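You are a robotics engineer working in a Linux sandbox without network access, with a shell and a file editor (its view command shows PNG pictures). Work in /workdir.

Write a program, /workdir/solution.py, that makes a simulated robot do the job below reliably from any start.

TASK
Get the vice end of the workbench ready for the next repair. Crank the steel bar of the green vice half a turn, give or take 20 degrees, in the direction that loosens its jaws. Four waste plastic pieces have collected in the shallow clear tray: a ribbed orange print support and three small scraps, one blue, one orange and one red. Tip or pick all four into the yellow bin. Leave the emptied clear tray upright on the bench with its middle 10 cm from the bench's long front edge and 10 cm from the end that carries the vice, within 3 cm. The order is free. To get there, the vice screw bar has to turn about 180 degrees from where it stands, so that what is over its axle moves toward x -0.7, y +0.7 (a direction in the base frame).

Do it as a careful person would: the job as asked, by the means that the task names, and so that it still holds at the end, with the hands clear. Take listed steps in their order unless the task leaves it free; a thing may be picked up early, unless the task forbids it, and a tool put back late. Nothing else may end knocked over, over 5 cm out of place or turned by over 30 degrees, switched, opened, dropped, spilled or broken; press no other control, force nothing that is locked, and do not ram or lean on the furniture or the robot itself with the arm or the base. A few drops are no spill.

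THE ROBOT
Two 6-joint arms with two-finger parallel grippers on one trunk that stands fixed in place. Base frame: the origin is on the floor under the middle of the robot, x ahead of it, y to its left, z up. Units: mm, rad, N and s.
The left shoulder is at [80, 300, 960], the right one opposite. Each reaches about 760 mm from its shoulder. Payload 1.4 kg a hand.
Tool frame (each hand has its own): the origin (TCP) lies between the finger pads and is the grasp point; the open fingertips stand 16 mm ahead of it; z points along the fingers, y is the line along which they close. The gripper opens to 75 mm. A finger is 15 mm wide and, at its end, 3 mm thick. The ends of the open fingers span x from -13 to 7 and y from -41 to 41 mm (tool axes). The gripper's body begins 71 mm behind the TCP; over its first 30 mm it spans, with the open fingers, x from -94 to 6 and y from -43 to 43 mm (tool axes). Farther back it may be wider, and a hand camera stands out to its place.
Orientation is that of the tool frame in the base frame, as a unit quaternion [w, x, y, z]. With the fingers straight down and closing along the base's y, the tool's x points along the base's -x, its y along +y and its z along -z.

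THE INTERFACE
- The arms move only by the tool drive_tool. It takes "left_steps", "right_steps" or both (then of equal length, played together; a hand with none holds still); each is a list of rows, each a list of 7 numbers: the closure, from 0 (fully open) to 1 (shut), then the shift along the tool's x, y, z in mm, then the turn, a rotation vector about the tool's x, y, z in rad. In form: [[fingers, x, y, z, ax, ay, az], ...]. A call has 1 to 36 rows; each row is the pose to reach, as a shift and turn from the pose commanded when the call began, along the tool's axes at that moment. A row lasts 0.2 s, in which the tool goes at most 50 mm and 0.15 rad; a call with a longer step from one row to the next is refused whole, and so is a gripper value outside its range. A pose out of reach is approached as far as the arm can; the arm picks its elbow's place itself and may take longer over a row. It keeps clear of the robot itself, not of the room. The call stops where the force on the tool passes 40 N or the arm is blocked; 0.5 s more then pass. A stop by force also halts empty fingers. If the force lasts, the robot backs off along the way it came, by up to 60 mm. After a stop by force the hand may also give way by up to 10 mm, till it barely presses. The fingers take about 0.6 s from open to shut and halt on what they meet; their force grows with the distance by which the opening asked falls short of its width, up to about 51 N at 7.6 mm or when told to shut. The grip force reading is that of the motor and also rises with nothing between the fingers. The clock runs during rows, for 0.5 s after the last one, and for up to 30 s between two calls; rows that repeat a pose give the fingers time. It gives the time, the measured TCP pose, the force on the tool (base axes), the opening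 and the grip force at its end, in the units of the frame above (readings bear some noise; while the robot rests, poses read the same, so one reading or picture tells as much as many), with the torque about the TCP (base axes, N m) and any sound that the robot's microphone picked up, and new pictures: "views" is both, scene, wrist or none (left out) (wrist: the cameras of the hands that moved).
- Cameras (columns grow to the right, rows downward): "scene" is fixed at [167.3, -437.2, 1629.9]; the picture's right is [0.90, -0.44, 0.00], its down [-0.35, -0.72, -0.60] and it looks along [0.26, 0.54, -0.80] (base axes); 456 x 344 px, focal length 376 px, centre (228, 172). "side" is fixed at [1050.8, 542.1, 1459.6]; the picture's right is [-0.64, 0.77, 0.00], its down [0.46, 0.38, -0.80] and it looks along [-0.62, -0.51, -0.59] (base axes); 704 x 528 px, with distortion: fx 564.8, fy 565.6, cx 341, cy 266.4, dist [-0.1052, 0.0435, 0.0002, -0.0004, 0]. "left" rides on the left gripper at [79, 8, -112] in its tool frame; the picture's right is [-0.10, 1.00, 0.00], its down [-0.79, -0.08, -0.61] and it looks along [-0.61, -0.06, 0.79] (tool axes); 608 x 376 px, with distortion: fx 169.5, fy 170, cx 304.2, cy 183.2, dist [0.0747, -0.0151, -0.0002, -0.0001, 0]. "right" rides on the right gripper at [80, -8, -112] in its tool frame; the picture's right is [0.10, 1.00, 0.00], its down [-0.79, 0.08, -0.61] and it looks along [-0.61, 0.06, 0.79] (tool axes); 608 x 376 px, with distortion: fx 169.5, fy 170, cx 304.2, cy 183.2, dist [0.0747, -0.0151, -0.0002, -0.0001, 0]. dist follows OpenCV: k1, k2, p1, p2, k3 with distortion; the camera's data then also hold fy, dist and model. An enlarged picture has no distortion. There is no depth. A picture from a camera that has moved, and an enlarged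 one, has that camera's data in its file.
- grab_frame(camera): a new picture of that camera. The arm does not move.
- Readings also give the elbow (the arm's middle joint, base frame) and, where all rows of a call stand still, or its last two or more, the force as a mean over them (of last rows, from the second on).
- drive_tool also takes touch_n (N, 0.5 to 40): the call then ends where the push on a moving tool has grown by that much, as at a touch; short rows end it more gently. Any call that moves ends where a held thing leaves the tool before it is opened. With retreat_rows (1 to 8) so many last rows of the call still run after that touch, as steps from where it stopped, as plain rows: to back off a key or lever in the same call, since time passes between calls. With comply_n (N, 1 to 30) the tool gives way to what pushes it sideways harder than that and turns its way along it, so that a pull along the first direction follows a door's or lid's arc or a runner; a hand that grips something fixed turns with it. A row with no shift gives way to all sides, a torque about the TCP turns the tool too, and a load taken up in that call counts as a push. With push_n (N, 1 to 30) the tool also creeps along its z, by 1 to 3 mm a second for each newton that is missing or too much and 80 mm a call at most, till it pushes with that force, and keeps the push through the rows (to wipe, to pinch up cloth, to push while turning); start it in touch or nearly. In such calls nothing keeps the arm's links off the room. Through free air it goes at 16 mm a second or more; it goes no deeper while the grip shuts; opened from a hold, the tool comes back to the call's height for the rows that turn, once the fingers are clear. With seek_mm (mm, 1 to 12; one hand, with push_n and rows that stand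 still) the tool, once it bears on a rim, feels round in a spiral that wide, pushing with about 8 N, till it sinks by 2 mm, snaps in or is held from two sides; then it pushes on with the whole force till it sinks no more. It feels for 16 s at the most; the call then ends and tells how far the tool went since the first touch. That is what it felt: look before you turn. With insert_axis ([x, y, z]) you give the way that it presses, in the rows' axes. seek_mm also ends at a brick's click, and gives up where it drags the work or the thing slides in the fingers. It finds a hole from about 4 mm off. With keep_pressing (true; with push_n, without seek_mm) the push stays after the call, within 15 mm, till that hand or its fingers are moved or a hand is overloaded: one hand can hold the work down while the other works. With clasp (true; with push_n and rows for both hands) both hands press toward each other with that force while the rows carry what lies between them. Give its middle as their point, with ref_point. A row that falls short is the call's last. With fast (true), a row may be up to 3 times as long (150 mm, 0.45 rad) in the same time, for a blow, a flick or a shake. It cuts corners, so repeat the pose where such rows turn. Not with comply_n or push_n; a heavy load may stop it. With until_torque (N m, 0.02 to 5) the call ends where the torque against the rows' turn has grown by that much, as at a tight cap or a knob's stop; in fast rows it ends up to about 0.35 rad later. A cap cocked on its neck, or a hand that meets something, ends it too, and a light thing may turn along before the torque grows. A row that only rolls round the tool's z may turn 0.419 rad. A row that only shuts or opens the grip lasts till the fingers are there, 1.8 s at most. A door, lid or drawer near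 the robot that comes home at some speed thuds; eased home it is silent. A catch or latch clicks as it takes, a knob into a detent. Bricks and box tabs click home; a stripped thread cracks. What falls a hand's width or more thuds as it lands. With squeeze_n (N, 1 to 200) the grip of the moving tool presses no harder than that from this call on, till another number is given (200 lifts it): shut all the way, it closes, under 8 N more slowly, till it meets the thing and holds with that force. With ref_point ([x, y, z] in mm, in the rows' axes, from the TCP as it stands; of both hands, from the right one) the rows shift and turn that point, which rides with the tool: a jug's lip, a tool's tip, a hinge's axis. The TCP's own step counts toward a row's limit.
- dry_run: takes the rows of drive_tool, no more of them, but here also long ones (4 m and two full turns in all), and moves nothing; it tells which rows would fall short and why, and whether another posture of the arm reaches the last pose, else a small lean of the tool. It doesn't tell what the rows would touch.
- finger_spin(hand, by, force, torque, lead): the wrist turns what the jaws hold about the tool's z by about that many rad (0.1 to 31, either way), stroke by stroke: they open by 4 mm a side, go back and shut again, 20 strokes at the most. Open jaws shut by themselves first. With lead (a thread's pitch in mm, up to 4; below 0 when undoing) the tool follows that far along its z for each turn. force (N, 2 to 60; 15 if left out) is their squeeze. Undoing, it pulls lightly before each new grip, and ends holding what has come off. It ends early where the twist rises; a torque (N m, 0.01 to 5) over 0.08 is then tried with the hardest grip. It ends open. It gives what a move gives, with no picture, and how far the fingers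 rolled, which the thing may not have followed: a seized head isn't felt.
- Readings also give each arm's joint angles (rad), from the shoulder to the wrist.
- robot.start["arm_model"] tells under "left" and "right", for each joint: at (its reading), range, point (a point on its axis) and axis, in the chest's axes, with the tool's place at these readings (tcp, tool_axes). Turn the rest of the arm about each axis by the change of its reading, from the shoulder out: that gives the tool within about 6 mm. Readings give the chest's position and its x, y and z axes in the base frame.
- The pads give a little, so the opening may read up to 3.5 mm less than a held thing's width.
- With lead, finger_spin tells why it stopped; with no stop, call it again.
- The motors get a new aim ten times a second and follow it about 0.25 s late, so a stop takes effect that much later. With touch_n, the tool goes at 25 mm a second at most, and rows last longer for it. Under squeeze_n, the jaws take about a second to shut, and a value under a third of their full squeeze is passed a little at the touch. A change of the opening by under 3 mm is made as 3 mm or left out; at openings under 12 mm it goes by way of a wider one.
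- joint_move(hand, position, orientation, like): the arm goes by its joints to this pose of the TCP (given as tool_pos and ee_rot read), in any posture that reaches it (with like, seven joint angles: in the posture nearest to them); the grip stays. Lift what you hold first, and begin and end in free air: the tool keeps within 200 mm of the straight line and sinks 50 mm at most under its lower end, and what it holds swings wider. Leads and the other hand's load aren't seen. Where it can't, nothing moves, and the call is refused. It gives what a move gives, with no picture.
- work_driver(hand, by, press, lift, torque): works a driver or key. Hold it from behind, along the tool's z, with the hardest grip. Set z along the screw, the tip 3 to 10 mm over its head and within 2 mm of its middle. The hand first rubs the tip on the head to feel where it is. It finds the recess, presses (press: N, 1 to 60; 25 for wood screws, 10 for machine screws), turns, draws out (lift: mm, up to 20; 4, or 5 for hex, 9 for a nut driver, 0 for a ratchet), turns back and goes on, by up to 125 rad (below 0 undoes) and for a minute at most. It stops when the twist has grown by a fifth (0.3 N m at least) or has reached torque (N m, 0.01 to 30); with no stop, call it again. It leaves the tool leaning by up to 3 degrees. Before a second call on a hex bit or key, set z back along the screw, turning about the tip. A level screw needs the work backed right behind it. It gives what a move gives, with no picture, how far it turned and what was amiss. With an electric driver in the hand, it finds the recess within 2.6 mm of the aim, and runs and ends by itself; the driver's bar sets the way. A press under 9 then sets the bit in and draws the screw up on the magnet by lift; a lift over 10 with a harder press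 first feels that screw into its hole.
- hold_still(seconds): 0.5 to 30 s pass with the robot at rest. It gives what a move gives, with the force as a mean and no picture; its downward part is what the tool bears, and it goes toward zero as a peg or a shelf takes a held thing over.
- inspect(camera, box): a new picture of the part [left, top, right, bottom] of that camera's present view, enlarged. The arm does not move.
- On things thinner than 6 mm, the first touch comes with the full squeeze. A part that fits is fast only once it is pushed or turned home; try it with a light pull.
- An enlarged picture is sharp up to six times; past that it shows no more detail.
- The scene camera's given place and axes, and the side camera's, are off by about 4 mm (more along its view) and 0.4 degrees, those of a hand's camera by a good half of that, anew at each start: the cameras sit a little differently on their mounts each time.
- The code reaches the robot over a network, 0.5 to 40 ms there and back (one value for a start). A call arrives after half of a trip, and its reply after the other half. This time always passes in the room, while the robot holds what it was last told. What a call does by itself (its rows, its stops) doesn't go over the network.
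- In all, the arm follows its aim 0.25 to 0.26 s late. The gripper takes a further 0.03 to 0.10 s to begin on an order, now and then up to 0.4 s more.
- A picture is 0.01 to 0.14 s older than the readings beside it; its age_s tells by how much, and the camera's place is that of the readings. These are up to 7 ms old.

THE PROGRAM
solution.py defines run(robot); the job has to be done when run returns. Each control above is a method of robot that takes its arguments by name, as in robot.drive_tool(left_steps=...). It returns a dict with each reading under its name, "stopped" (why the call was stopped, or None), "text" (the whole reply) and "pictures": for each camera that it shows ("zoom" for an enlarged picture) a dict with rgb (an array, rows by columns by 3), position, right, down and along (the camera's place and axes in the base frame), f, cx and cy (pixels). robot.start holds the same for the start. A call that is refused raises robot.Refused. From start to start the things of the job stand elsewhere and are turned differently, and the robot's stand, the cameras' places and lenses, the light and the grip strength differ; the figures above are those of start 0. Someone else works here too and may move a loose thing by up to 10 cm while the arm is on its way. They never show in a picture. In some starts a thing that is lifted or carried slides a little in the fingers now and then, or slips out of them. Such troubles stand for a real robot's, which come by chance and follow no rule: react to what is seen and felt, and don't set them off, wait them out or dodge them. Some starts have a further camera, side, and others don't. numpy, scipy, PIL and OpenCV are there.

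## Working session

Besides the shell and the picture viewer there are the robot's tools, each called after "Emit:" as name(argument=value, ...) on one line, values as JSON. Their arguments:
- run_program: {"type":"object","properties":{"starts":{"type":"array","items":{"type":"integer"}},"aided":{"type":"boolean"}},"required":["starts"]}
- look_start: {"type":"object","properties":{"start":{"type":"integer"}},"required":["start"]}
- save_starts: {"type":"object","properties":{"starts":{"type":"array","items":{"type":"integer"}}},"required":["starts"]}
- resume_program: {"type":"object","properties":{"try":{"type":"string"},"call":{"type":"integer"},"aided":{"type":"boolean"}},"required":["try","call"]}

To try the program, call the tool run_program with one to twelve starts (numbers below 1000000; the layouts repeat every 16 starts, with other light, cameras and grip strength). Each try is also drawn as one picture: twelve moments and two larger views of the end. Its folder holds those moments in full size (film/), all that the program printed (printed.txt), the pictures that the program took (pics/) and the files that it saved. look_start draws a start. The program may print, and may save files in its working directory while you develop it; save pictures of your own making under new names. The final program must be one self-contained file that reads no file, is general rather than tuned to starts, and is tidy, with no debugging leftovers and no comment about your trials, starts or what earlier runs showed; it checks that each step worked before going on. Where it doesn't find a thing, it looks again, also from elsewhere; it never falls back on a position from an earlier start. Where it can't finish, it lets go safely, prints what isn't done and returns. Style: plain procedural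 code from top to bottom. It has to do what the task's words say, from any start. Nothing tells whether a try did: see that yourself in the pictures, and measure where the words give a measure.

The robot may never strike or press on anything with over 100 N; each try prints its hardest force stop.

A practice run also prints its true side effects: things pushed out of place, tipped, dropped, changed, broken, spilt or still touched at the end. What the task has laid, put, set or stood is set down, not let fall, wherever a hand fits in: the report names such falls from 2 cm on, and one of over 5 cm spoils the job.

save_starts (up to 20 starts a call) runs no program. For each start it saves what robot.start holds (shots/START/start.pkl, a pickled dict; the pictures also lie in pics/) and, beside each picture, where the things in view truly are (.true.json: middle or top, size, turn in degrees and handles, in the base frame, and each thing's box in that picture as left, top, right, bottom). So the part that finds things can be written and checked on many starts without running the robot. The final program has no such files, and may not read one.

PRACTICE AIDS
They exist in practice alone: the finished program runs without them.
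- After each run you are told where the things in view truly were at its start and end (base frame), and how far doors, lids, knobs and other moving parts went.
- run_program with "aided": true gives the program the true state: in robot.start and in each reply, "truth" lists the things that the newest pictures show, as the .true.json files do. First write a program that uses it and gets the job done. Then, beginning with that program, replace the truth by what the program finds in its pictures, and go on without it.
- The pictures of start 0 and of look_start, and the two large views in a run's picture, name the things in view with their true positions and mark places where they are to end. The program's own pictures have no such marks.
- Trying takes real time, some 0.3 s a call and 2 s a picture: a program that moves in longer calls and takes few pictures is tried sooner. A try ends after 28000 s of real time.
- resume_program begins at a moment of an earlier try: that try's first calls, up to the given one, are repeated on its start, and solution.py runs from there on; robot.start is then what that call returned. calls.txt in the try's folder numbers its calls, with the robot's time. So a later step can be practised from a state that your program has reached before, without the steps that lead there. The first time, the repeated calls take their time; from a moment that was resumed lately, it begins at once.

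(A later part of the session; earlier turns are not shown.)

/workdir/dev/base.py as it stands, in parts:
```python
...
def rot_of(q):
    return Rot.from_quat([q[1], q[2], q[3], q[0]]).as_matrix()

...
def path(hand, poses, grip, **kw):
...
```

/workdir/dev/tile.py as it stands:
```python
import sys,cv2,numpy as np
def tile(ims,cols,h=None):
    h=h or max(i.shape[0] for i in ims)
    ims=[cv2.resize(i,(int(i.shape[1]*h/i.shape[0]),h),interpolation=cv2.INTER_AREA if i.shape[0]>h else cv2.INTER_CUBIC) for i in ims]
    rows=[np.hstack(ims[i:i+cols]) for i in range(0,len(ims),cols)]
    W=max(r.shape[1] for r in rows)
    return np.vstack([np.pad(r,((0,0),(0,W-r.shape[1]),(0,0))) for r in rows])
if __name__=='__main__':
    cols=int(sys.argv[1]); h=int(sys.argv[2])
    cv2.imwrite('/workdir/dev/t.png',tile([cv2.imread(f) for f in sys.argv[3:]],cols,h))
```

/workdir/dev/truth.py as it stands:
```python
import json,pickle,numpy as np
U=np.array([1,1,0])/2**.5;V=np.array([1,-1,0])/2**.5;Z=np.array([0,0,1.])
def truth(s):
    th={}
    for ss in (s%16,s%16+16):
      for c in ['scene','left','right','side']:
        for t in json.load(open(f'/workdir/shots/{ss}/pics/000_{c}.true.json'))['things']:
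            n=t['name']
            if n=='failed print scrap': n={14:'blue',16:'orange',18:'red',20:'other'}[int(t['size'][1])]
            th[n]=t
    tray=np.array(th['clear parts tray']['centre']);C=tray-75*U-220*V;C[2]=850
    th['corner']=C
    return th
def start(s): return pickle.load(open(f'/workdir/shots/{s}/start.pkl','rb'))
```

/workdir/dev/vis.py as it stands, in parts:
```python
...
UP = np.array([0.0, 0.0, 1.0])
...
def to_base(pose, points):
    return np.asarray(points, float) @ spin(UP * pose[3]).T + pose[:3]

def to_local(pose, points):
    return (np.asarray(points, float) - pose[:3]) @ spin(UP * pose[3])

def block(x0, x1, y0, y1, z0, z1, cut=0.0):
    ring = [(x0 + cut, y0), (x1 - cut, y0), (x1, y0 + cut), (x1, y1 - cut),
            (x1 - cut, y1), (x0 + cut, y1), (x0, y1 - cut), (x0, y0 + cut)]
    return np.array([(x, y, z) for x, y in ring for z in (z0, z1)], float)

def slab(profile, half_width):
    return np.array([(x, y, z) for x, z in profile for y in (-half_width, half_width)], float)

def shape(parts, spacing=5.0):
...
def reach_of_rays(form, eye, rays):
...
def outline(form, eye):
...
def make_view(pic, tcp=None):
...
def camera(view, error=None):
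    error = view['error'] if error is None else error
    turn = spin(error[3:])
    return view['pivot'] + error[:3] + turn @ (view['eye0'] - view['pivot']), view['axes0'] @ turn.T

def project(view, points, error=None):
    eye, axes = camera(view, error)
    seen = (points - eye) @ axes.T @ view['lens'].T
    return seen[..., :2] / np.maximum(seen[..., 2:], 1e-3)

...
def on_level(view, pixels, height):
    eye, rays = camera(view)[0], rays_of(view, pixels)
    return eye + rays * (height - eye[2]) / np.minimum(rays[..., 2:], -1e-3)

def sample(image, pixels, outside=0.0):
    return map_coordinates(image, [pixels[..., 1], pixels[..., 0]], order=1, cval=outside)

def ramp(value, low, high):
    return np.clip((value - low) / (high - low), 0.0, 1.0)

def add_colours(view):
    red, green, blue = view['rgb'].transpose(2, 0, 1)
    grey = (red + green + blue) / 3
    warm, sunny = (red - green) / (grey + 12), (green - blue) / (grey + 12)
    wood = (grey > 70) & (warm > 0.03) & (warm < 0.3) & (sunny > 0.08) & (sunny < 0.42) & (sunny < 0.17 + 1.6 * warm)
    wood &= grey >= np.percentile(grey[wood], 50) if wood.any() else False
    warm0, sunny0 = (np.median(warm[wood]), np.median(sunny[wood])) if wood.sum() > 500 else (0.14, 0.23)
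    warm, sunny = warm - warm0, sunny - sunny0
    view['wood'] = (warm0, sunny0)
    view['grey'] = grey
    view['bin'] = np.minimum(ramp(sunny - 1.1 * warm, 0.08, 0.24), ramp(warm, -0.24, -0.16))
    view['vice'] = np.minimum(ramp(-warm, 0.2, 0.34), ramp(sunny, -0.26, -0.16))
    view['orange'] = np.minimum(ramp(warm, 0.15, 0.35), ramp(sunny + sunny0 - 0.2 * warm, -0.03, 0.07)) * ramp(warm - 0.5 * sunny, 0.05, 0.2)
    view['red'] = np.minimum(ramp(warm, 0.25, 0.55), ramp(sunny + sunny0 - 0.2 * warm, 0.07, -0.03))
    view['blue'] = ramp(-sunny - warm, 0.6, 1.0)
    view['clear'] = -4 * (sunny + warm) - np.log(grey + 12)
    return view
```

View /workdir/dev/t.png

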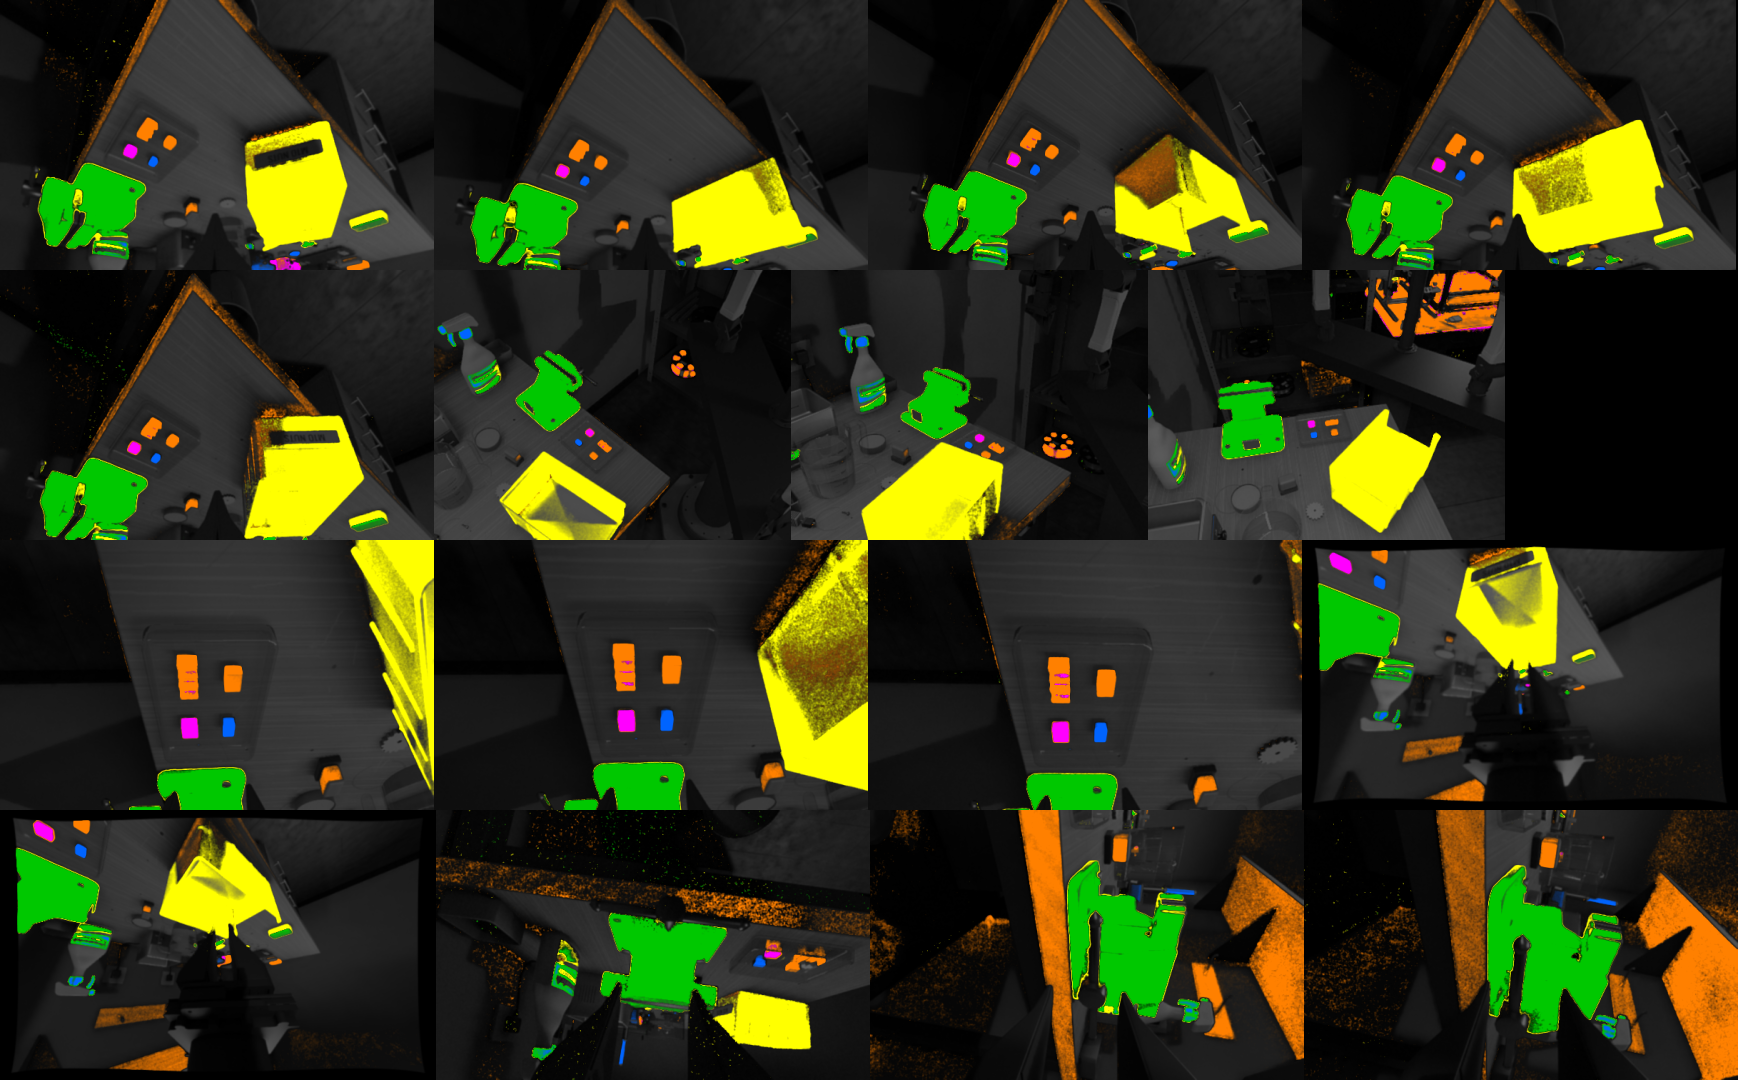

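```bash
cd /workdir; python3 - <<'E'
s=open('dev/vis.py').read()
s=s.replace("ramp(sunny - 1.1 * warm, 0.08, 0.24)","ramp(sunny - 0.7 * warm, 0.07, 0.2)")
s=s.replace("view['clear'] = -4 * (sunny + warm) - np.log(grey + 12)","view['tray'] = -8 * (sunny + warm) - 2 * np.log(grey + 12)\n    view['bench'] = grey / 70")
s+='''

VD = [2.8, 131.8, 83.4, 9, 12.7, 22.2, 125.1, 65.3, 39.4, 71.3, 38.2, 121.7, -15.2, 36.7, 69.7, 93.2, 121.6, -44.8, 29, 0.1, 123.6, -22.7, 62.3, 36.1]
def vice_parts(d):
    return [block(d[0],d[1],-d[2],d[2],0,d[3],d[4]),slab([(d[5],5),(d[6],5),(d[6],d[7]),(d[5],d[7])],d[8]),slab([(d[5],50),(d[9],d[7]),(d[10],d[11]),(d[5],d[11])],d[8]),
      block(d[12],d[13],-d[14],d[14],d[15],d[16]),slab([(d[17],d[18]),(d[19],d[18]),(d[19],d[20]),(d[21],d[20]),(d[17],d[22])],d[23])]
BD = [75, 117.5, 125, 60]
def bin_parts(d):
    w, l, h, f = d
    return [block(-w, w, -l, l, 0, f), block(-w, -w + 4, -l, l, 0, h), block(w - 4, w, -l, l, 0, h), block(-w, w, l - 4, l, 0, h)]
TD = [75, 55, 24, 10, 70, 50]
def tray_parts(d):
    return [np.vstack([block(-d[0], d[0], -d[1], d[1], d[2] - 2, d[2], d[3] * .6), block(-d[4], d[4], -d[5], d[5], 0, 1, d[3] * .6)])]
FORMS = {'vice': shape(vice_parts(VD)), 'bin': shape(bin_parts(BD)), 'tray': shape(tray_parts(TD)),
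         'bench': shape([block(0, 1400, -580, 0, -0.2, 0)], 8.0)}

def hand_parts(opening):
    half = opening / 2
    parts = [block(-96, 8, -48, 48, -104, -66), block(-80, -8, -36, 36, -200, -100, 18)]
    for side in (-1, 1):
        parts.append(np.array([(x, side * (half + y), z) for x, y, z in
                               [(-11, 0, 17), (5, 0, 17), (-11, 3, 17), (5, 3, 17), (-24, 0, -25), (9, 0, -25), (-24, 14, -25), (9, 14, -25)]], float))
        parts.append(np.array([(x, side * (half + y), z) for x, y, z in
                               [(-24, 0, -25), (9, 0, -25), (-24, 14, -25), (9, 14, -25), (-70, 0, -68), (9, 0, -68), (-70, 36, -68), (9, 36, -68)]], float))
    return parts

def add_hand_mask(view, tcp, axes, opening):
    mask = np.zeros(view['valid'].shape, np.uint8)
    for corners in hand_parts(opening):
        pixels = project(view, tcp + corners @ axes.T, np.zeros(6))
        cv2.fillConvexPoly(mask, cv2.convexHull(np.clip(pixels, -9000, 9000).astype(np.int32)), 1)
    size = 1 + 2 * round(view['lens'][0, 0] / 70)
    view['valid'] &= cv2.dilate(mask, np.ones((size, size), np.uint8)) == 0

def seen_outline(view, name, poses):
    eye, axes = camera(view)
    points, outward = outline(FORMS[name], to_local(poses[name], eye))
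    keep = (to_base(poses[name], points) - eye) @ axes[2] > 30
    if name == 'bench':
        keep &= (points[:, 0] < 650) & (points[:, 1] > -560)
    for other in ('bin', 'vice'):
        if other != name and other in poses:
            start = to_local(poses[other], eye)
            for shift in (-4, 4):
                rays = to_local(poses[other], to_base(poses[name], points + shift * outward)) - start
                keep &= reach_of_rays(FORMS[other], start, rays) > (1.0 if name != 'bench' else 9.0)
    return points[keep], outward[keep]

def masked(view, name):
    return np.where(view['valid'], view[name], np.nan).astype(np.float32)

def outline_score(view, name, inner, outer, error=None):
    image = masked(view, name)
    step = sample(image, project(view, inner, error), np.nan) - sample(image, project(view, outer, error), np.nan)
    seen = np.isfinite(step)
    return np.clip(np.nan_to_num(step), -0.3, 0.6).sum(-1) / (0.6 * np.maximum(seen.sum(-1), 0.6 * seen.shape[-1]))

def search(view, name, poses, centre, span, pitch, yaws):
    steps = np.arange(-span, span + 1, pitch)
    shifts = np.array([(x, y, 0) for x in steps for y in steps], float)
    best = (-1.0, None)
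    for yaw in yaws:
        pose = np.append(centre, yaw)
        points, outward = (a[::2] for a in outline(FORMS[name], to_local(pose, camera(view)[0])))
        inner, outer = (to_base(pose, points + side * pitch * 0.8 * outward) + shifts[:, None] for side in (-1, 1))
        scores = outline_score(view, name, inner, outer)
        if scores.max() > best[0]:
            best = (scores.max(), np.append(centre + shifts[scores.argmax()], yaw))
    return best

def align_view(view, names, poses, span):
    pairs = []
    eye, axes = camera(view)
    for name in names:
        points, outward = (a[::2] for a in seen_outline(view, name, poses))
        gap = 0.02 * np.linalg.norm(to_base(poses[name], points) - eye, axis=1)[:, None]
        if len(points):
            pairs.append((name, masked(view, name), to_base(poses[name], points - gap * outward), to_base(poses[name], points + gap * outward)))
    steps = np.arange(-span, span + 0.01, 0.025)
    best = (-np.inf, view['error'])
    for turn in [(a, b, c) for a in steps for b in steps for c in steps[::2]]:
        error = view['error'] + np.append(np.zeros(3), axes.T @ turn)
        score = sum(np.nansum(np.clip(sample(image, project(view, inner, error), np.nan) - sample(image, project(view, outer, error), np.nan), -0.3, 0.6))
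                    for name, image, inner, outer in pairs)
        if score > best[0]:
            best = (score, error)
    view['error'] = best[1]

def match_outline(view, name, poses, reach):
    points, outward = seen_outline(view, name, poses)
    pixels = project(view, to_base(poses[name], points))
    normals = project(view, to_base(poses[name], points + outward)) - pixels
    scale = np.linalg.norm(normals, axis=1)
    normals /= scale[:, None]
    spacing = np.maximum(reach * scale, 2.5) / 12
    offsets = np.arange(-18, 19) * spacing[:, None]
    profile = sample(masked(view, name), pixels[:, None] + offsets[..., None] * normals[:, None], np.nan)
    seen = np.isfinite(profile).all(1)
    kernel = np.array([-0.5, -0.7, -0.9, -1, -1, -1, 0, 1, 1, 1, 0.9, 0.7, 0.5]) / 5.1
    steps = np.lib.stride_tricks.sliding_window_view(np.nan_to_num(profile), 13, axis=1) @ -kernel
    best = (steps * (1 - 0.3 * np.linspace(-1, 1, 25) ** 2)).argmax(1)
    rows = np.arange(len(best))
    good = seen & (steps[rows, best] > 0.25) & (best > 0) & (best < 24)
    found = pixels + offsets[rows, best + 6, None] * normals
    if name != 'tray':
        fine = np.arange(-2.5, 2.6, 0.25)
        colours = np.stack([sample(view['rgb'][..., c], found[:, None] + fine[:, None] * normals[:, None]) for c in range(3)], -1)
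        change = np.linalg.norm(colours[:, 4:] - colours[:, :-4], axis=2)
        found += fine[2:-2][change.argmax(1), None] * normals
    return points[good], found[good], normals[good] / np.maximum(scale[good], 1.0)[:, None], seen.sum()

def fit(views, poses, spreads, reaches, level_spread=0.0):
    names = list(spreads)
    start = np.concatenate([[0.0]] + [np.array(poses[n])[[0, 1, 3]] for n in names] + [v['error'] for v in views])
    spread = np.concatenate([[level_spread]] + [np.array(spreads[n], float)[[0, 0, 1]] for n in names] + [v['spread'] for v in views])
    levels = {n: poses[n][2] for n in names}
    poses = dict(poses)

    def unpack(x):
        x = start + x * spread
        placed = {n: np.array([x[1 + 3 * i], x[2 + 3 * i], levels[n] + x[0], x[3 + 3 * i]]) for i, n in enumerate(names)}
        return placed, x[1 + 3 * len(names):].reshape(-1, 6)

    def misfits(x):
        placed, errors = unpack(x)
        return [((project(views[i], to_base(placed[n], points), errors[i]) - found) * normals).sum(1)
                for i, n, (points, found, normals, _) in matches]

    x = np.zeros(len(start))
    for reach in reaches:
        matches = [(i, n, match_outline(v, n, poses, reach)) for i, v in enumerate(views) for n in names]
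        for _ in range(4):
            base = np.concatenate(misfits(x))
            slopes = np.array([(np.concatenate(misfits(x + 0.01 * e)) - base) * 100 for e in np.eye(len(x))])
            weights = 0.1 / (1 + (base / max(1.0, reach / 4)) ** 2)
            x -= np.linalg.solve((slopes * weights) @ slopes.T + np.eye(len(x)), (slopes * weights) @ base + x)
        placed, errors = unpack(x)
        poses.update(placed)
        for view, error in zip(views, errors):
            view['error'] = error
    quality = {(i, n): ((np.abs(m) < 2.0).sum(), match[3]) for (i, n, match), m in zip(matches, misfits(x))}
    return poses, quality

def largest_blob(view, name):
    mask = cv2.morphologyEx(((view[name] > 0.5) & view['valid']).astype(np.uint8), cv2.MORPH_OPEN, np.ones((3, 3), np.uint8))
    mask = cv2.morphologyEx(mask, cv2.MORPH_CLOSE, np.ones((7, 7), np.uint8))
    count, _, stats, centres = cv2.connectedComponentsWithStats(mask)
    return [centres[i] for i in 1 + np.argsort(-stats[1:, 4])[:3] if stats[i, 4] > 150]
'''
open('dev/vis.py','w').write(s)
E
cat > dev/evalview.py <<'E'
import sys,glob;sys.path.insert(0,'dev')
from truth import *
from vis import *
from tile import tile
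from base import rot_of
np.set_printoptions(precision=1,suppress=True,linewidth=170)
def true_poses(s):
    th=truth(s);b=th['parts bin'];t=th['clear parts tray']
    return {'bench':np.r_[th['corner'],np.pi/4],'vice':np.r_[th['corner']+420*V,np.pi/4],'bin':np.r_[b['centre'][:2],850,np.radians(b['yaw'])],'tray':np.r_[t['centre'][:2],850,np.radians(135)]}
def load(e):
    if e['cam'] in('left','right'):
        h=e['cam'];tcp=np.array(e['st'][h+'_tool_pos']);v=make_view(e['pic'],tcp);add_hand_mask(v,tcp,rot_of(e['st'][h+'_ee_rot']),e['st'][h+'_opening']);v['spread']=np.array([8]*3+[.06]*3)
    else:
        v=make_view(e['pic']);v['spread']=np.array([4]*3+[.007]*3)
    return add_colours(v)
def draw(v,poses,names,h=376):
    im=np.ascontiguousarray(v['rgb'][...,::-1]).astype(np.uint8);im[~v['valid']]=im[~v['valid']]//2+np.uint8([60,0,0]);k=h/im.shape[0];im=cv2.resize(im,None,fx=k,fy=k)
    for n in names:
        for q in (project(v,to_base(poses[n],seen_outline(v,n,poses)[0]))+.5)*k:
            if abs(q).max()<2000:cv2.rectangle(im,q.astype(int),q.astype(int)+[0,1],(255,0,255))
    return im
def diff(p,q,per=2*np.pi):
    d=p-q;d[3]=np.degrees((d[3]+per/2)%per-per/2);return d
if __name__=='__main__':
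  import time
  for s in range(32):
    st=start(s);tp=true_poses(s);out=[];t0=time.time()
    v=load({'cam':'scene','pic':st['pictures']['scene']});poses={}
    for n,mid in(('bin',60),('vice',60)):
        c=[search(v,n,{},on_level(v,b,850+mid)-mid*UP,80,8,np.radians(range(0,360,12))) for b in largest_blob(v,n)[:2]]
        sc,poses[n]=max(c,key=lambda c:c[0]);out.append(round(sc,2))
    poses,q=fit([v],poses,{'bin':(20,.2),'vice':(20,.2)},(14,8,4,3),20)
    print(s,*out,diff(poses['bin'],tp['bin']),diff(poses['vice'],tp['vice']),[(int(a),int(b)) for a,b in q.values()],'%.1fs'%(time.time()-t0))
E
python3 dev/evalview.py
```

```text
0 0.8 0.7 [  3.4  12.9 -19.8  -0. ] [  4.5  -0.6 -19.8   1.3] [(241, 306), (93, 150)] 1.0s
1 0.92 0.87 [11.5 18.1 -6.8  0.4] [11.4  6.  -6.8  1. ] [(279, 306), (113, 148)] 1.0s
2 0.77 0.95 [ 3.1  1.7 -7.2 -3.2] [ 6.7 -3.8 -7.2  0.1] [(113, 160), (189, 198)] 0.7s
3 0.82 0.94 [ -4.    3.8 -16.8   0.1] [ -8.4  -0.7 -16.8  -0. ] [(165, 222), (176, 185)] 0.7s
4 0.82 0.85 [  1.2   8.  -12.3   1. ] [  1.4   0.1 -12.3   1. ] [(313, 363), (131, 150)] 1.0s
5 0.77 0.95 [-2.7  9.4 -9.8  0.6] [-0.   7.1 -9.8 -0.2] [(281, 316), (181, 197)] 0.5s
6 0.69 0.88 [  3.5  -4.4 -19.6   0.2] [  5.4 -11.6 -19.6   0.4] [(225, 349), (159, 181)] 0.7s
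7 0.94 0.6 [ -3.2  11.1 -24.2  -0.3] [ -7.8   1.4 -24.2   0. ] [(291, 346), (87, 134)] 0.7s
8 0.76 0.97 [ 2.8  1.4 -9.5  2.5] [-0.1 -2.8 -9.5 -0.1] [(145, 195), (173, 185)] 0.7s
9 0.74 0.91 [ 15.7   1.3 -17.7   0.1] [ 15.   -8.8 -17.7   0.9] [(248, 307), (130, 177)] 0.7s
10 0.87 0.91 [  7.4  -6.8 -14.7   1.5] [  2.2 -13.5 -14.7   0.5] [(271, 358), (155, 181)] 1.0s
11 0.63 0.87 [  4.2  -6.2 -13.7   0.2] [  3.1 -10.7 -13.7   0.6] [(237, 320), (163, 181)] 0.7s
12 0.82 0.63 [-4.9  1.7 -1.9  0.2] [-3.9 -1.7 -1.9 -0.6] [(288, 342), (131, 198)] 0.5s
13 0.8 0.93 [-4.1 -4.8 -4.5 -1.6] [-8.6 -5.  -4.5 -0.1] [(144, 175), (176, 185)] 0.7s
14 0.66 0.89 [ 0.8  5.6 -6.7  2. ] [ 2.4  0.7 -6.7  0.5] [(197, 268), (149, 181)] 0.7s
15 0.88 0.93 [-15.4  -2.3 -13.5   0.7] [ -6.8 -11.  -13.5   1. ] [(271, 306), (141, 204)] 0.7s
16 0.93 0.36 [  7.   13.3 -10.3   0.7] [  6.5   4.3 -10.3  -1.1] [(292, 306), (58, 148)] 0.9s
17 0.9 0.91 [ -5.6  -0.3 -13.6   1.2] [  1.    0.8 -13.6   0.2] [(294, 343), (184, 197)] 0.7s
18 0.77 0.39 [  0.2  29.  -18.9  -1.6] [ -1.6  16.1 -18.9  -0.6] [(259, 306), (66, 154)] 0.9s
19 0.84 0.77 [ 0.4 22.3 -9.7 -0.2] [-2.3 11.5 -9.7  0.1] [(318, 355), (135, 160)] 1.0s
20 0.77 0.9 [  7.4   1.3 -32.   -0.1] [  2.1 -18.5 -32.    1. ] [(261, 311), (113, 169)] 0.7s
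21 0.82 0.92 [ -4.3  -5.6 -12.    0.2] [ -4.2  -8.6 -12.   -1.1] [(303, 331), (168, 198)] 0.5s
22 0.89 0.9 [-3.9  7.3 -7.2  0.5] [-3.3  0.2 -7.2  0.5] [(244, 307), (117, 148)] 1.0s
23 0.91 0.92 [-3.   8.   4.4  0.7] [3.  7.7 4.4 0.5] [(290, 361), (187, 198)] 0.7s
24 0.85 0.78 [  5.3  10.8 -12.2   1. ] [  4.5   3.4 -12.2  -0. ] [(296, 343), (133, 155)] 1.0s
25 0.98 0.94 [ -9.9 -15.2 -19.6  -0.5] [ -8.9 -22.8 -19.6   1. ] [(236, 240), (163, 183)] 0.7s
26 0.81 0.9 [  5.6   0.1 -11.9   2. ] [ -1.6  -2.  -11.9  -0.2] [(241, 357), (176, 190)] 1.0s
27 0.76 0.8 [  4.7  11.3 -23.8  -0.5] [  4.3  -0.4 -23.8   0.6] [(264, 308), (109, 154)] 1.0s
28 0.72 0.71 [ -0.6  12.7 -18.6   0.2] [  6.1   5.3 -18.6   0.9] [(249, 307), (123, 150)] 1.0s
29 0.97 0.92 [-12.   12.1  -5.6   0.4] [-7.6  2.8 -5.6  0.4] [(275, 307), (170, 188)] 0.6s
30 0.69 0.92 [  1.8  -5.3 -17.5   0.7] [  3.2 -11.1 -17.5   1.1] [(207, 256), (136, 178)] 0.7s
31 0.93 0.98 [  4.1  -8.6 -21.7   1.1] [  4.3 -18.4 -21.7   1.3] [(214, 224), (167, 191)] 0.7s
```

```bash
cd /workdir; ls; ls dev runs; cat dev/vis.py
```

```text
dev
pics
runs
shots
solution.py
start0
dev:
base.py
colstat.py
crankik.py
evalview.py
feat.py
kin.py
ls.py
m_scene.png
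models.py
mont.py
show.py
showtag.py
t.png
t1.png
tile.py
truepose.py
truth.py
vdim.py
vis.py
vmodel.py

runs:
002_start0
004_start0
004_start2
004_start5
005_start13
005_start6
006_start33
006_start34
006_start35
006_start36
006_start39
006_start40
006_start41
006_start42
006_start44
006_start46
import cv2
import numpy as np
from scipy.ndimage import map_coordinates
from scipy.optimize import least_squares
from scipy.spatial import ConvexHull
from scipy.spatial.transform import Rotation

UP = np.array([0.0, 0.0, 1.0])

def unit(v):
    return v / np.linalg.norm(v, axis=-1, keepdims=True)

def spin(rotvec):
    return cv2.Rodrigues(np.asarray(rotvec, float))[0]

def to_base(pose, points):
    return np.asarray(points, float) @ spin(UP * pose[3]).T + pose[:3]

def to_local(pose, points):
    return (np.asarray(points, float) - pose[:3]) @ spin(UP * pose[3])

def block(x0, x1, y0, y1, z0, z1, cut=0.0):
    ring = [(x0 + cut, y0), (x1 - cut, y0), (x1, y0 + cut), (x1, y1 - cut),
            (x1 - cut, y1), (x0 + cut, y1), (x0, y1 - cut), (x0, y0 + cut)]
    return np.array([(x, y, z) for x, y in ring for z in (z0, z1)], float)

def slab(profile, half_width):
    return np.array([(x, y, z) for x, z in profile for y in (-half_width, half_width)], float)

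def shape(parts, spacing=5.0):
    planes, points, along, faces = [], [], [], []
    for corners in parts:
        hull = ConvexHull(corners)
        planes.append(np.unique(hull.equations.round(5), axis=0))
        for i, neighbours in enumerate(hull.neighbors):
            for k, j in enumerate(neighbours):
                if i < j and hull.equations[i, :3] @ hull.equations[j, :3] < 0.999:
                    a, b = corners[np.delete(hull.simplices[i], k)]
                    count = max(1, round(np.linalg.norm(b - a) / spacing))
                    points += [a + (b - a) * (n + 0.5) / count for n in range(count)]
                    along += [b - a] * count
                    faces += [hull.equations[[i, j]]] * count
    return {'planes': planes, 'points': np.array(points), 'along': np.array(along), 'faces': np.array(faces)}

def reach_of_rays(form, eye, rays):
    nearest = np.full(len(rays), np.inf)
    for planes in form['planes']:
        rate = rays @ planes[:, :3].T + 1e-12
        when = -(planes[:, :3] @ eye + planes[:, 3]) / rate
        enter = np.where(rate < 0, when, 0.0).max(1)
        leave = np.where(rate > 0, when, np.inf).min(1)
        nearest = np.where(enter < leave, np.minimum(nearest, enter), nearest)
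    return nearest

def outline(form, eye):
    facing = form['faces'] @ np.append(eye, 1.0) > 0
    rim = facing[:, 0] != facing[:, 1]
    points = form['points'][rim]
    outward = unit(np.cross(form['along'][rim], points - eye))
    outward *= np.sign((outward * form['faces'][rim, :, :3].sum(1)).sum(1))[:, None]
    free = np.isinf(reach_of_rays(form, eye, points + outward - eye))
    return points[free], outward[free]

def make_view(pic, tcp=None):
    rgb = np.ascontiguousarray(pic['rgb'], np.uint8)
    lens = np.array([[pic['f'], 0, pic['cx'] - 0.5], [0, pic.get('fy', pic['f']), pic['cy'] - 0.5], [0, 0, 1]])
    valid = np.ones(rgb.shape[:2], np.uint8)
    if pic.get('dist') is not None:
        valid = cv2.undistort(valid, lens, np.array(pic['dist'], float))
        rgb = cv2.undistort(rgb, lens, np.array(pic['dist'], float))
    rgb = cv2.GaussianBlur(rgb.astype(np.float32), (0, 0), 0.7)
    eye = np.array(pic['position'], float)
    return {'rgb': rgb, 'lens': lens, 'valid': valid > 0, 'eye0': eye, 'pivot': eye if tcp is None else np.array(tcp, float),
            'axes0': np.array([pic['right'], pic['down'], pic['along']], float), 'error': np.zeros(6)}

def camera(view, error=None):
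    error = view['error'] if error is None else error
    turn = spin(error[3:])
    return view['pivot'] + error[:3] + turn @ (view['eye0'] - view['pivot']), view['axes0'] @ turn.T

def project(view, points, error=None):
    eye, axes = camera(view, error)
    seen = (points - eye) @ axes.T @ view['lens'].T
    return seen[..., :2] / np.maximum(seen[..., 2:], 1e-3)

def rays_of(view, pixels):
    pixels = np.asarray(pixels, float)
    return np.concatenate([pixels, np.ones_like(pixels[..., :1])], -1) @ np.linalg.inv(view['lens']).T @ camera(view)[1]

def on_level(view, pixels, height):
    eye, rays = camera(view)[0], rays_of(view, pixels)
    return eye + rays * (height - eye[2]) / np.minimum(rays[..., 2:], -1e-3)

def sample(image, pixels, outside=0.0):
    return map_coordinates(image, [pixels[..., 1], pixels[..., 0]], order=1, cval=outside)

def ramp(value, low, high):
    return np.clip((value - low) / (high - low), 0.0, 1.0)

def add_colours(view):
    red, green, blue = view['rgb'].transpose(2, 0, 1)
    grey = (red + green + blue) / 3
    warm, sunny = (red - green) / (grey + 12), (green - blue) / (grey + 12)
    wood = (grey > 70) & (warm > 0.03) & (warm < 0.3) & (sunny > 0.08) & (sunny < 0.42) & (sunny < 0.17 + 1.6 * warm)
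    wood &= grey >= np.percentile(grey[wood], 50) if wood.any() else False
    warm0, sunny0 = (np.median(warm[wood]), np.median(sunny[wood])) if wood.sum() > 500 else (0.14, 0.23)
    warm, sunny = warm - warm0, sunny - sunny0
    view['wood'] = (warm0, sunny0)
    view['grey'] = grey
    view['bin'] = np.minimum(ramp(sunny - 0.7 * warm, 0.07, 0.2), ramp(warm, -0.24, -0.16))
    view['vice'] = np.minimum(ramp(-warm, 0.2, 0.34), ramp(sunny, -0.26, -0.16))
    view['orange'] = np.minimum(ramp(warm, 0.15, 0.35), ramp(sunny + sunny0 - 0.2 * warm, -0.03, 0.07)) * ramp(warm - 0.5 * sunny, 0.05, 0.2)
    view['red'] = np.minimum(ramp(warm, 0.25, 0.55), ramp(sunny + sunny0 - 0.2 * warm, 0.07, -0.03))
    view['blue'] = ramp(-sunny - warm, 0.6, 1.0)
    view['tray'] = -8 * (sunny + warm) - 2 * np.log(grey + 12)
    view['bench'] = grey / 70
    return view


VD = [2.8, 131.8, 83.4, 9, 12.7, 22.2, 125.1, 65.3, 39.4, 71.3, 38.2, 121.7, -15.2, 36.7, 69.7, 93.2, 121.6, -44.8, 29, 0.1, 123.6, -22.7, 62.3, 36.1]
def vice_parts(d):
    return [block(d[0],d[1],-d[2],d[2],0,d[3],d[4]),slab([(d[5],5),(d[6],5),(d[6],d[7]),(d[5],d[7])],d[8]),slab([(d[5],50),(d[9],d[7]),(d[10],d[11]),(d[5],d[11])],d[8]),
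      block(d[12],d[13],-d[14],d[14],d[15],d[16]),slab([(d[17],d[18]),(d[19],d[18]),(d[19],d[20]),(d[21],d[20]),(d[17],d[22])],d[23])]
BD = [75, 117.5, 125, 60]
def bin_parts(d):
    w, l, h, f = d
    return [block(-w, w, -l, l, 0, f), block(-w, -w + 4, -l, l, 0, h), block(w - 4, w, -l, l, 0, h), block(-w, w, l - 4, l, 0, h)]
TD = [75, 55, 24, 10, 70, 50]
def tray_parts(d):
    return [np.vstack([block(-d[0], d[0], -d[1], d[1], d[2] - 2, d[2], d[3] * .6), block(-d[4], d[4], -d[5], d[5], 0, 1, d[3] * .6)])]
FORMS = {'vice': shape(vice_parts(VD)), 'bin': shape(bin_parts(BD)), 'tray': shape(tray_parts(TD)),
         'bench': shape([block(0, 1400, -580, 0, -0.2, 0)], 8.0)}

def hand_parts(opening):
    half = opening / 2
    parts = [block(-96, 8, -48, 48, -104, -66), block(-80, -8, -36, 36, -200, -100, 18)]
    for side in (-1, 1):
        parts.append(np.array([(x, side * (half + y), z) for x, y, z in
                               [(-11, 0, 17), (5, 0, 17), (-11, 3, 17), (5, 3, 17), (-24, 0, -25), (9, 0, -25), (-24, 14, -25), (9, 14, -25)]], float))
        parts.append(np.array([(x, side * (half + y), z) for x, y, z in
                               [(-24, 0, -25), (9, 0, -25), (-24, 14, -25), (9, 14, -25), (-70, 0, -68), (9, 0, -68), (-70, 36, -68), (9, 36, -68)]], float))
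    return parts

def add_hand_mask(view, tcp, axes, opening):
    mask = np.zeros(view['valid'].shape, np.uint8)
    for corners in hand_parts(opening):
        pixels = project(view, tcp + corners @ axes.T, np.zeros(6))
        cv2.fillConvexPoly(mask, cv2.convexHull(np.clip(pixels, -9000, 9000).astype(np.int32)), 1)
    size = 1 + 2 * round(view['lens'][0, 0] / 70)
    view['valid'] &= cv2.dilate(mask, np.ones((size, size), np.uint8)) == 0

def seen_outline(view, name, poses):
    eye, axes = camera(view)
    points, outward = outline(FORMS[name], to_local(poses[name], eye))
    keep = (to_base(poses[name], points) - eye) @ axes[2] > 30
    if name == 'bench':
        keep &= (points[:, 0] < 650) & (points[:, 1] > -560)
    for other in ('bin', 'vice'):
        if other != name and other in poses:
            start = to_local(poses[other], eye)
            for shift in (-4, 4):
                rays = to_local(poses[other], to_base(poses[name], points + shift * outward)) - start
                keep &= reach_of_rays(FORMS[other], start, rays) > (1.0 if name != 'bench' else 9.0)
    return points[keep], outward[keep]

def masked(view, name):
    return np.where(view['valid'], view[name], np.nan).astype(np.float32)

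def outline_score(view, name, inner, outer, error=None):
    image = masked(view, name)
    step = sample(image, project(view, inner, error), np.nan) - sample(image, project(view, outer, error), np.nan)
    seen = np.isfinite(step)
    return np.clip(np.nan_to_num(step), -0.3, 0.6).sum(-1) / (0.6 * np.maximum(seen.sum(-1), 0.6 * seen.shape[-1]))

def search(view, name, poses, centre, span, pitch, yaws):
    steps = np.arange(-span, span + 1, pitch)
    shifts = np.array([(x, y, 0) for x in steps for y in steps], float)
    best = (-1.0, None)
    for yaw in yaws:
        pose = np.append(centre, yaw)
        points, outward = (a[::2] for a in outline(FORMS[name], to_local(pose, camera(view)[0])))
        inner, outer = (to_base(pose, points + side * pitch * 0.8 * outward) + shifts[:, None] for side in (-1, 1))
        scores = outline_score(view, name, inner, outer)
        if scores.max() > best[0]:
            best = (scores.max(), np.append(centre + shifts[scores.argmax()], yaw))
    return best

def align_view(view, names, poses, span):
    pairs = []
    eye, axes = camera(view)
    for name in names:
        points, outward = (a[::2] for a in seen_outline(view, name, poses))
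        gap = 0.02 * np.linalg.norm(to_base(poses[name], points) - eye, axis=1)[:, None]
        if len(points):
            pairs.append((name, masked(view, name), to_base(poses[name], points - gap * outward), to_base(poses[name], points + gap * outward)))
    steps = np.arange(-span, span + 0.01, 0.025)
    best = (-np.inf, view['error'])
    for turn in [(a, b, c) for a in steps for b in steps for c in steps[::2]]:
        error = view['error'] + np.append(np.zeros(3), axes.T @ turn)
        score = sum(np.nansum(np.clip(sample(image, project(view, inner, error), np.nan) - sample(image, project(view, outer, error), np.nan), -0.3, 0.6))
                    for name, image, inner, outer in pairs)
        if score > best[0]:
            best = (score, error)
    view['error'] = best[1]

def match_outline(view, name, poses, reach):
    points, outward = seen_outline(view, name, poses)
    pixels = project(view, to_base(poses[name], points))
    normals = project(view, to_base(poses[name], points + outward)) - pixels
    scale = np.linalg.norm(normals, axis=1)
    normals /= scale[:, None]
    spacing = np.maximum(reach * scale, 2.5) / 12
    offsets = np.arange(-18, 19) * spacing[:, None]
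    profile = sample(masked(view, name), pixels[:, None] + offsets[..., None] * normals[:, None], np.nan)
    seen = np.isfinite(profile).all(1)
    kernel = np.array([-0.5, -0.7, -0.9, -1, -1, -1, 0, 1, 1, 1, 0.9, 0.7, 0.5]) / 5.1
    steps = np.lib.stride_tricks.sliding_window_view(np.nan_to_num(profile), 13, axis=1) @ -kernel
    best = (steps * (1 - 0.3 * np.linspace(-1, 1, 25) ** 2)).argmax(1)
    rows = np.arange(len(best))
    good = seen & (steps[rows, best] > 0.25) & (best > 0) & (best < 24)
    found = pixels + offsets[rows, best + 6, None] * normals
    if name != 'tray':
        fine = np.arange(-2.5, 2.6, 0.25)
        colours = np.stack([sample(view['rgb'][..., c], found[:, None] + fine[:, None] * normals[:, None]) for c in range(3)], -1)
        change = np.linalg.norm(colours[:, 4:] - colours[:, :-4], axis=2)
        found += fine[2:-2][change.argmax(1), None] * normals
    return points[good], found[good], normals[good] / np.maximum(scale[good], 1.0)[:, None], seen.sum()

def fit(views, poses, spreads, reaches, level_spread=0.0):
    names = list(spreads)
    start = np.concatenate([[0.0]] + [np.array(poses[n])[[0, 1, 3]] for n in names] + [v['error'] for v in views])
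    spread = np.concatenate([[level_spread]] + [np.array(spreads[n], float)[[0, 0, 1]] for n in names] + [v['spread'] for v in views])
    levels = {n: poses[n][2] for n in names}
    poses = dict(poses)

    def unpack(x):
        x = start + x * spread
        placed = {n: np.array([x[1 + 3 * i], x[2 + 3 * i], levels[n] + x[0], x[3 + 3 * i]]) for i, n in enumerate(names)}
        return placed, x[1 + 3 * len(names):].reshape(-1, 6)

    def misfits(x):
        placed, errors = unpack(x)
        return [((project(views[i], to_base(placed[n], points), errors[i]) - found) * normals).sum(1)
                for i, n, (points, found, normals, _) in matches]

    x = np.zeros(len(start))
    for reach in reaches:
        matches = [(i, n, match_outline(v, n, poses, reach)) for i, v in enumerate(views) for n in names]
        for _ in range(4):
            base = np.concatenate(misfits(x))
            slopes = np.array([(np.concatenate(misfits(x + 0.01 * e)) - base) * 100 for e in np.eye(len(x))])
            weights = 0.1 / (1 + (base / max(1.0, reach / 4)) ** 2)
            x -= np.linalg.solve((slopes * weights) @ slopes.T + np.eye(len(x)), (slopes * weights) @ base + x)
        placed, errors = unpack(x)
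        poses.update(placed)
        for view, error in zip(views, errors):
            view['error'] = error
    quality = {(i, n): ((np.abs(m) < 2.0).sum(), match[3]) for (i, n, match), m in zip(matches, misfits(x))}
    return poses, quality

def largest_blob(view, name):
    mask = cv2.morphologyEx(((view[name] > 0.5) & view['valid']).astype(np.uint8), cv2.MORPH_OPEN, np.ones((3, 3), np.uint8))
    mask = cv2.morphologyEx(mask, cv2.MORPH_CLOSE, np.ones((7, 7), np.uint8))
    count, _, stats, centres = cv2.connectedComponentsWithStats(mask)
    return [centres[i] for i in 1 + np.argsort(-stats[1:, 4])[:3] if stats[i, 4] > 150]
```

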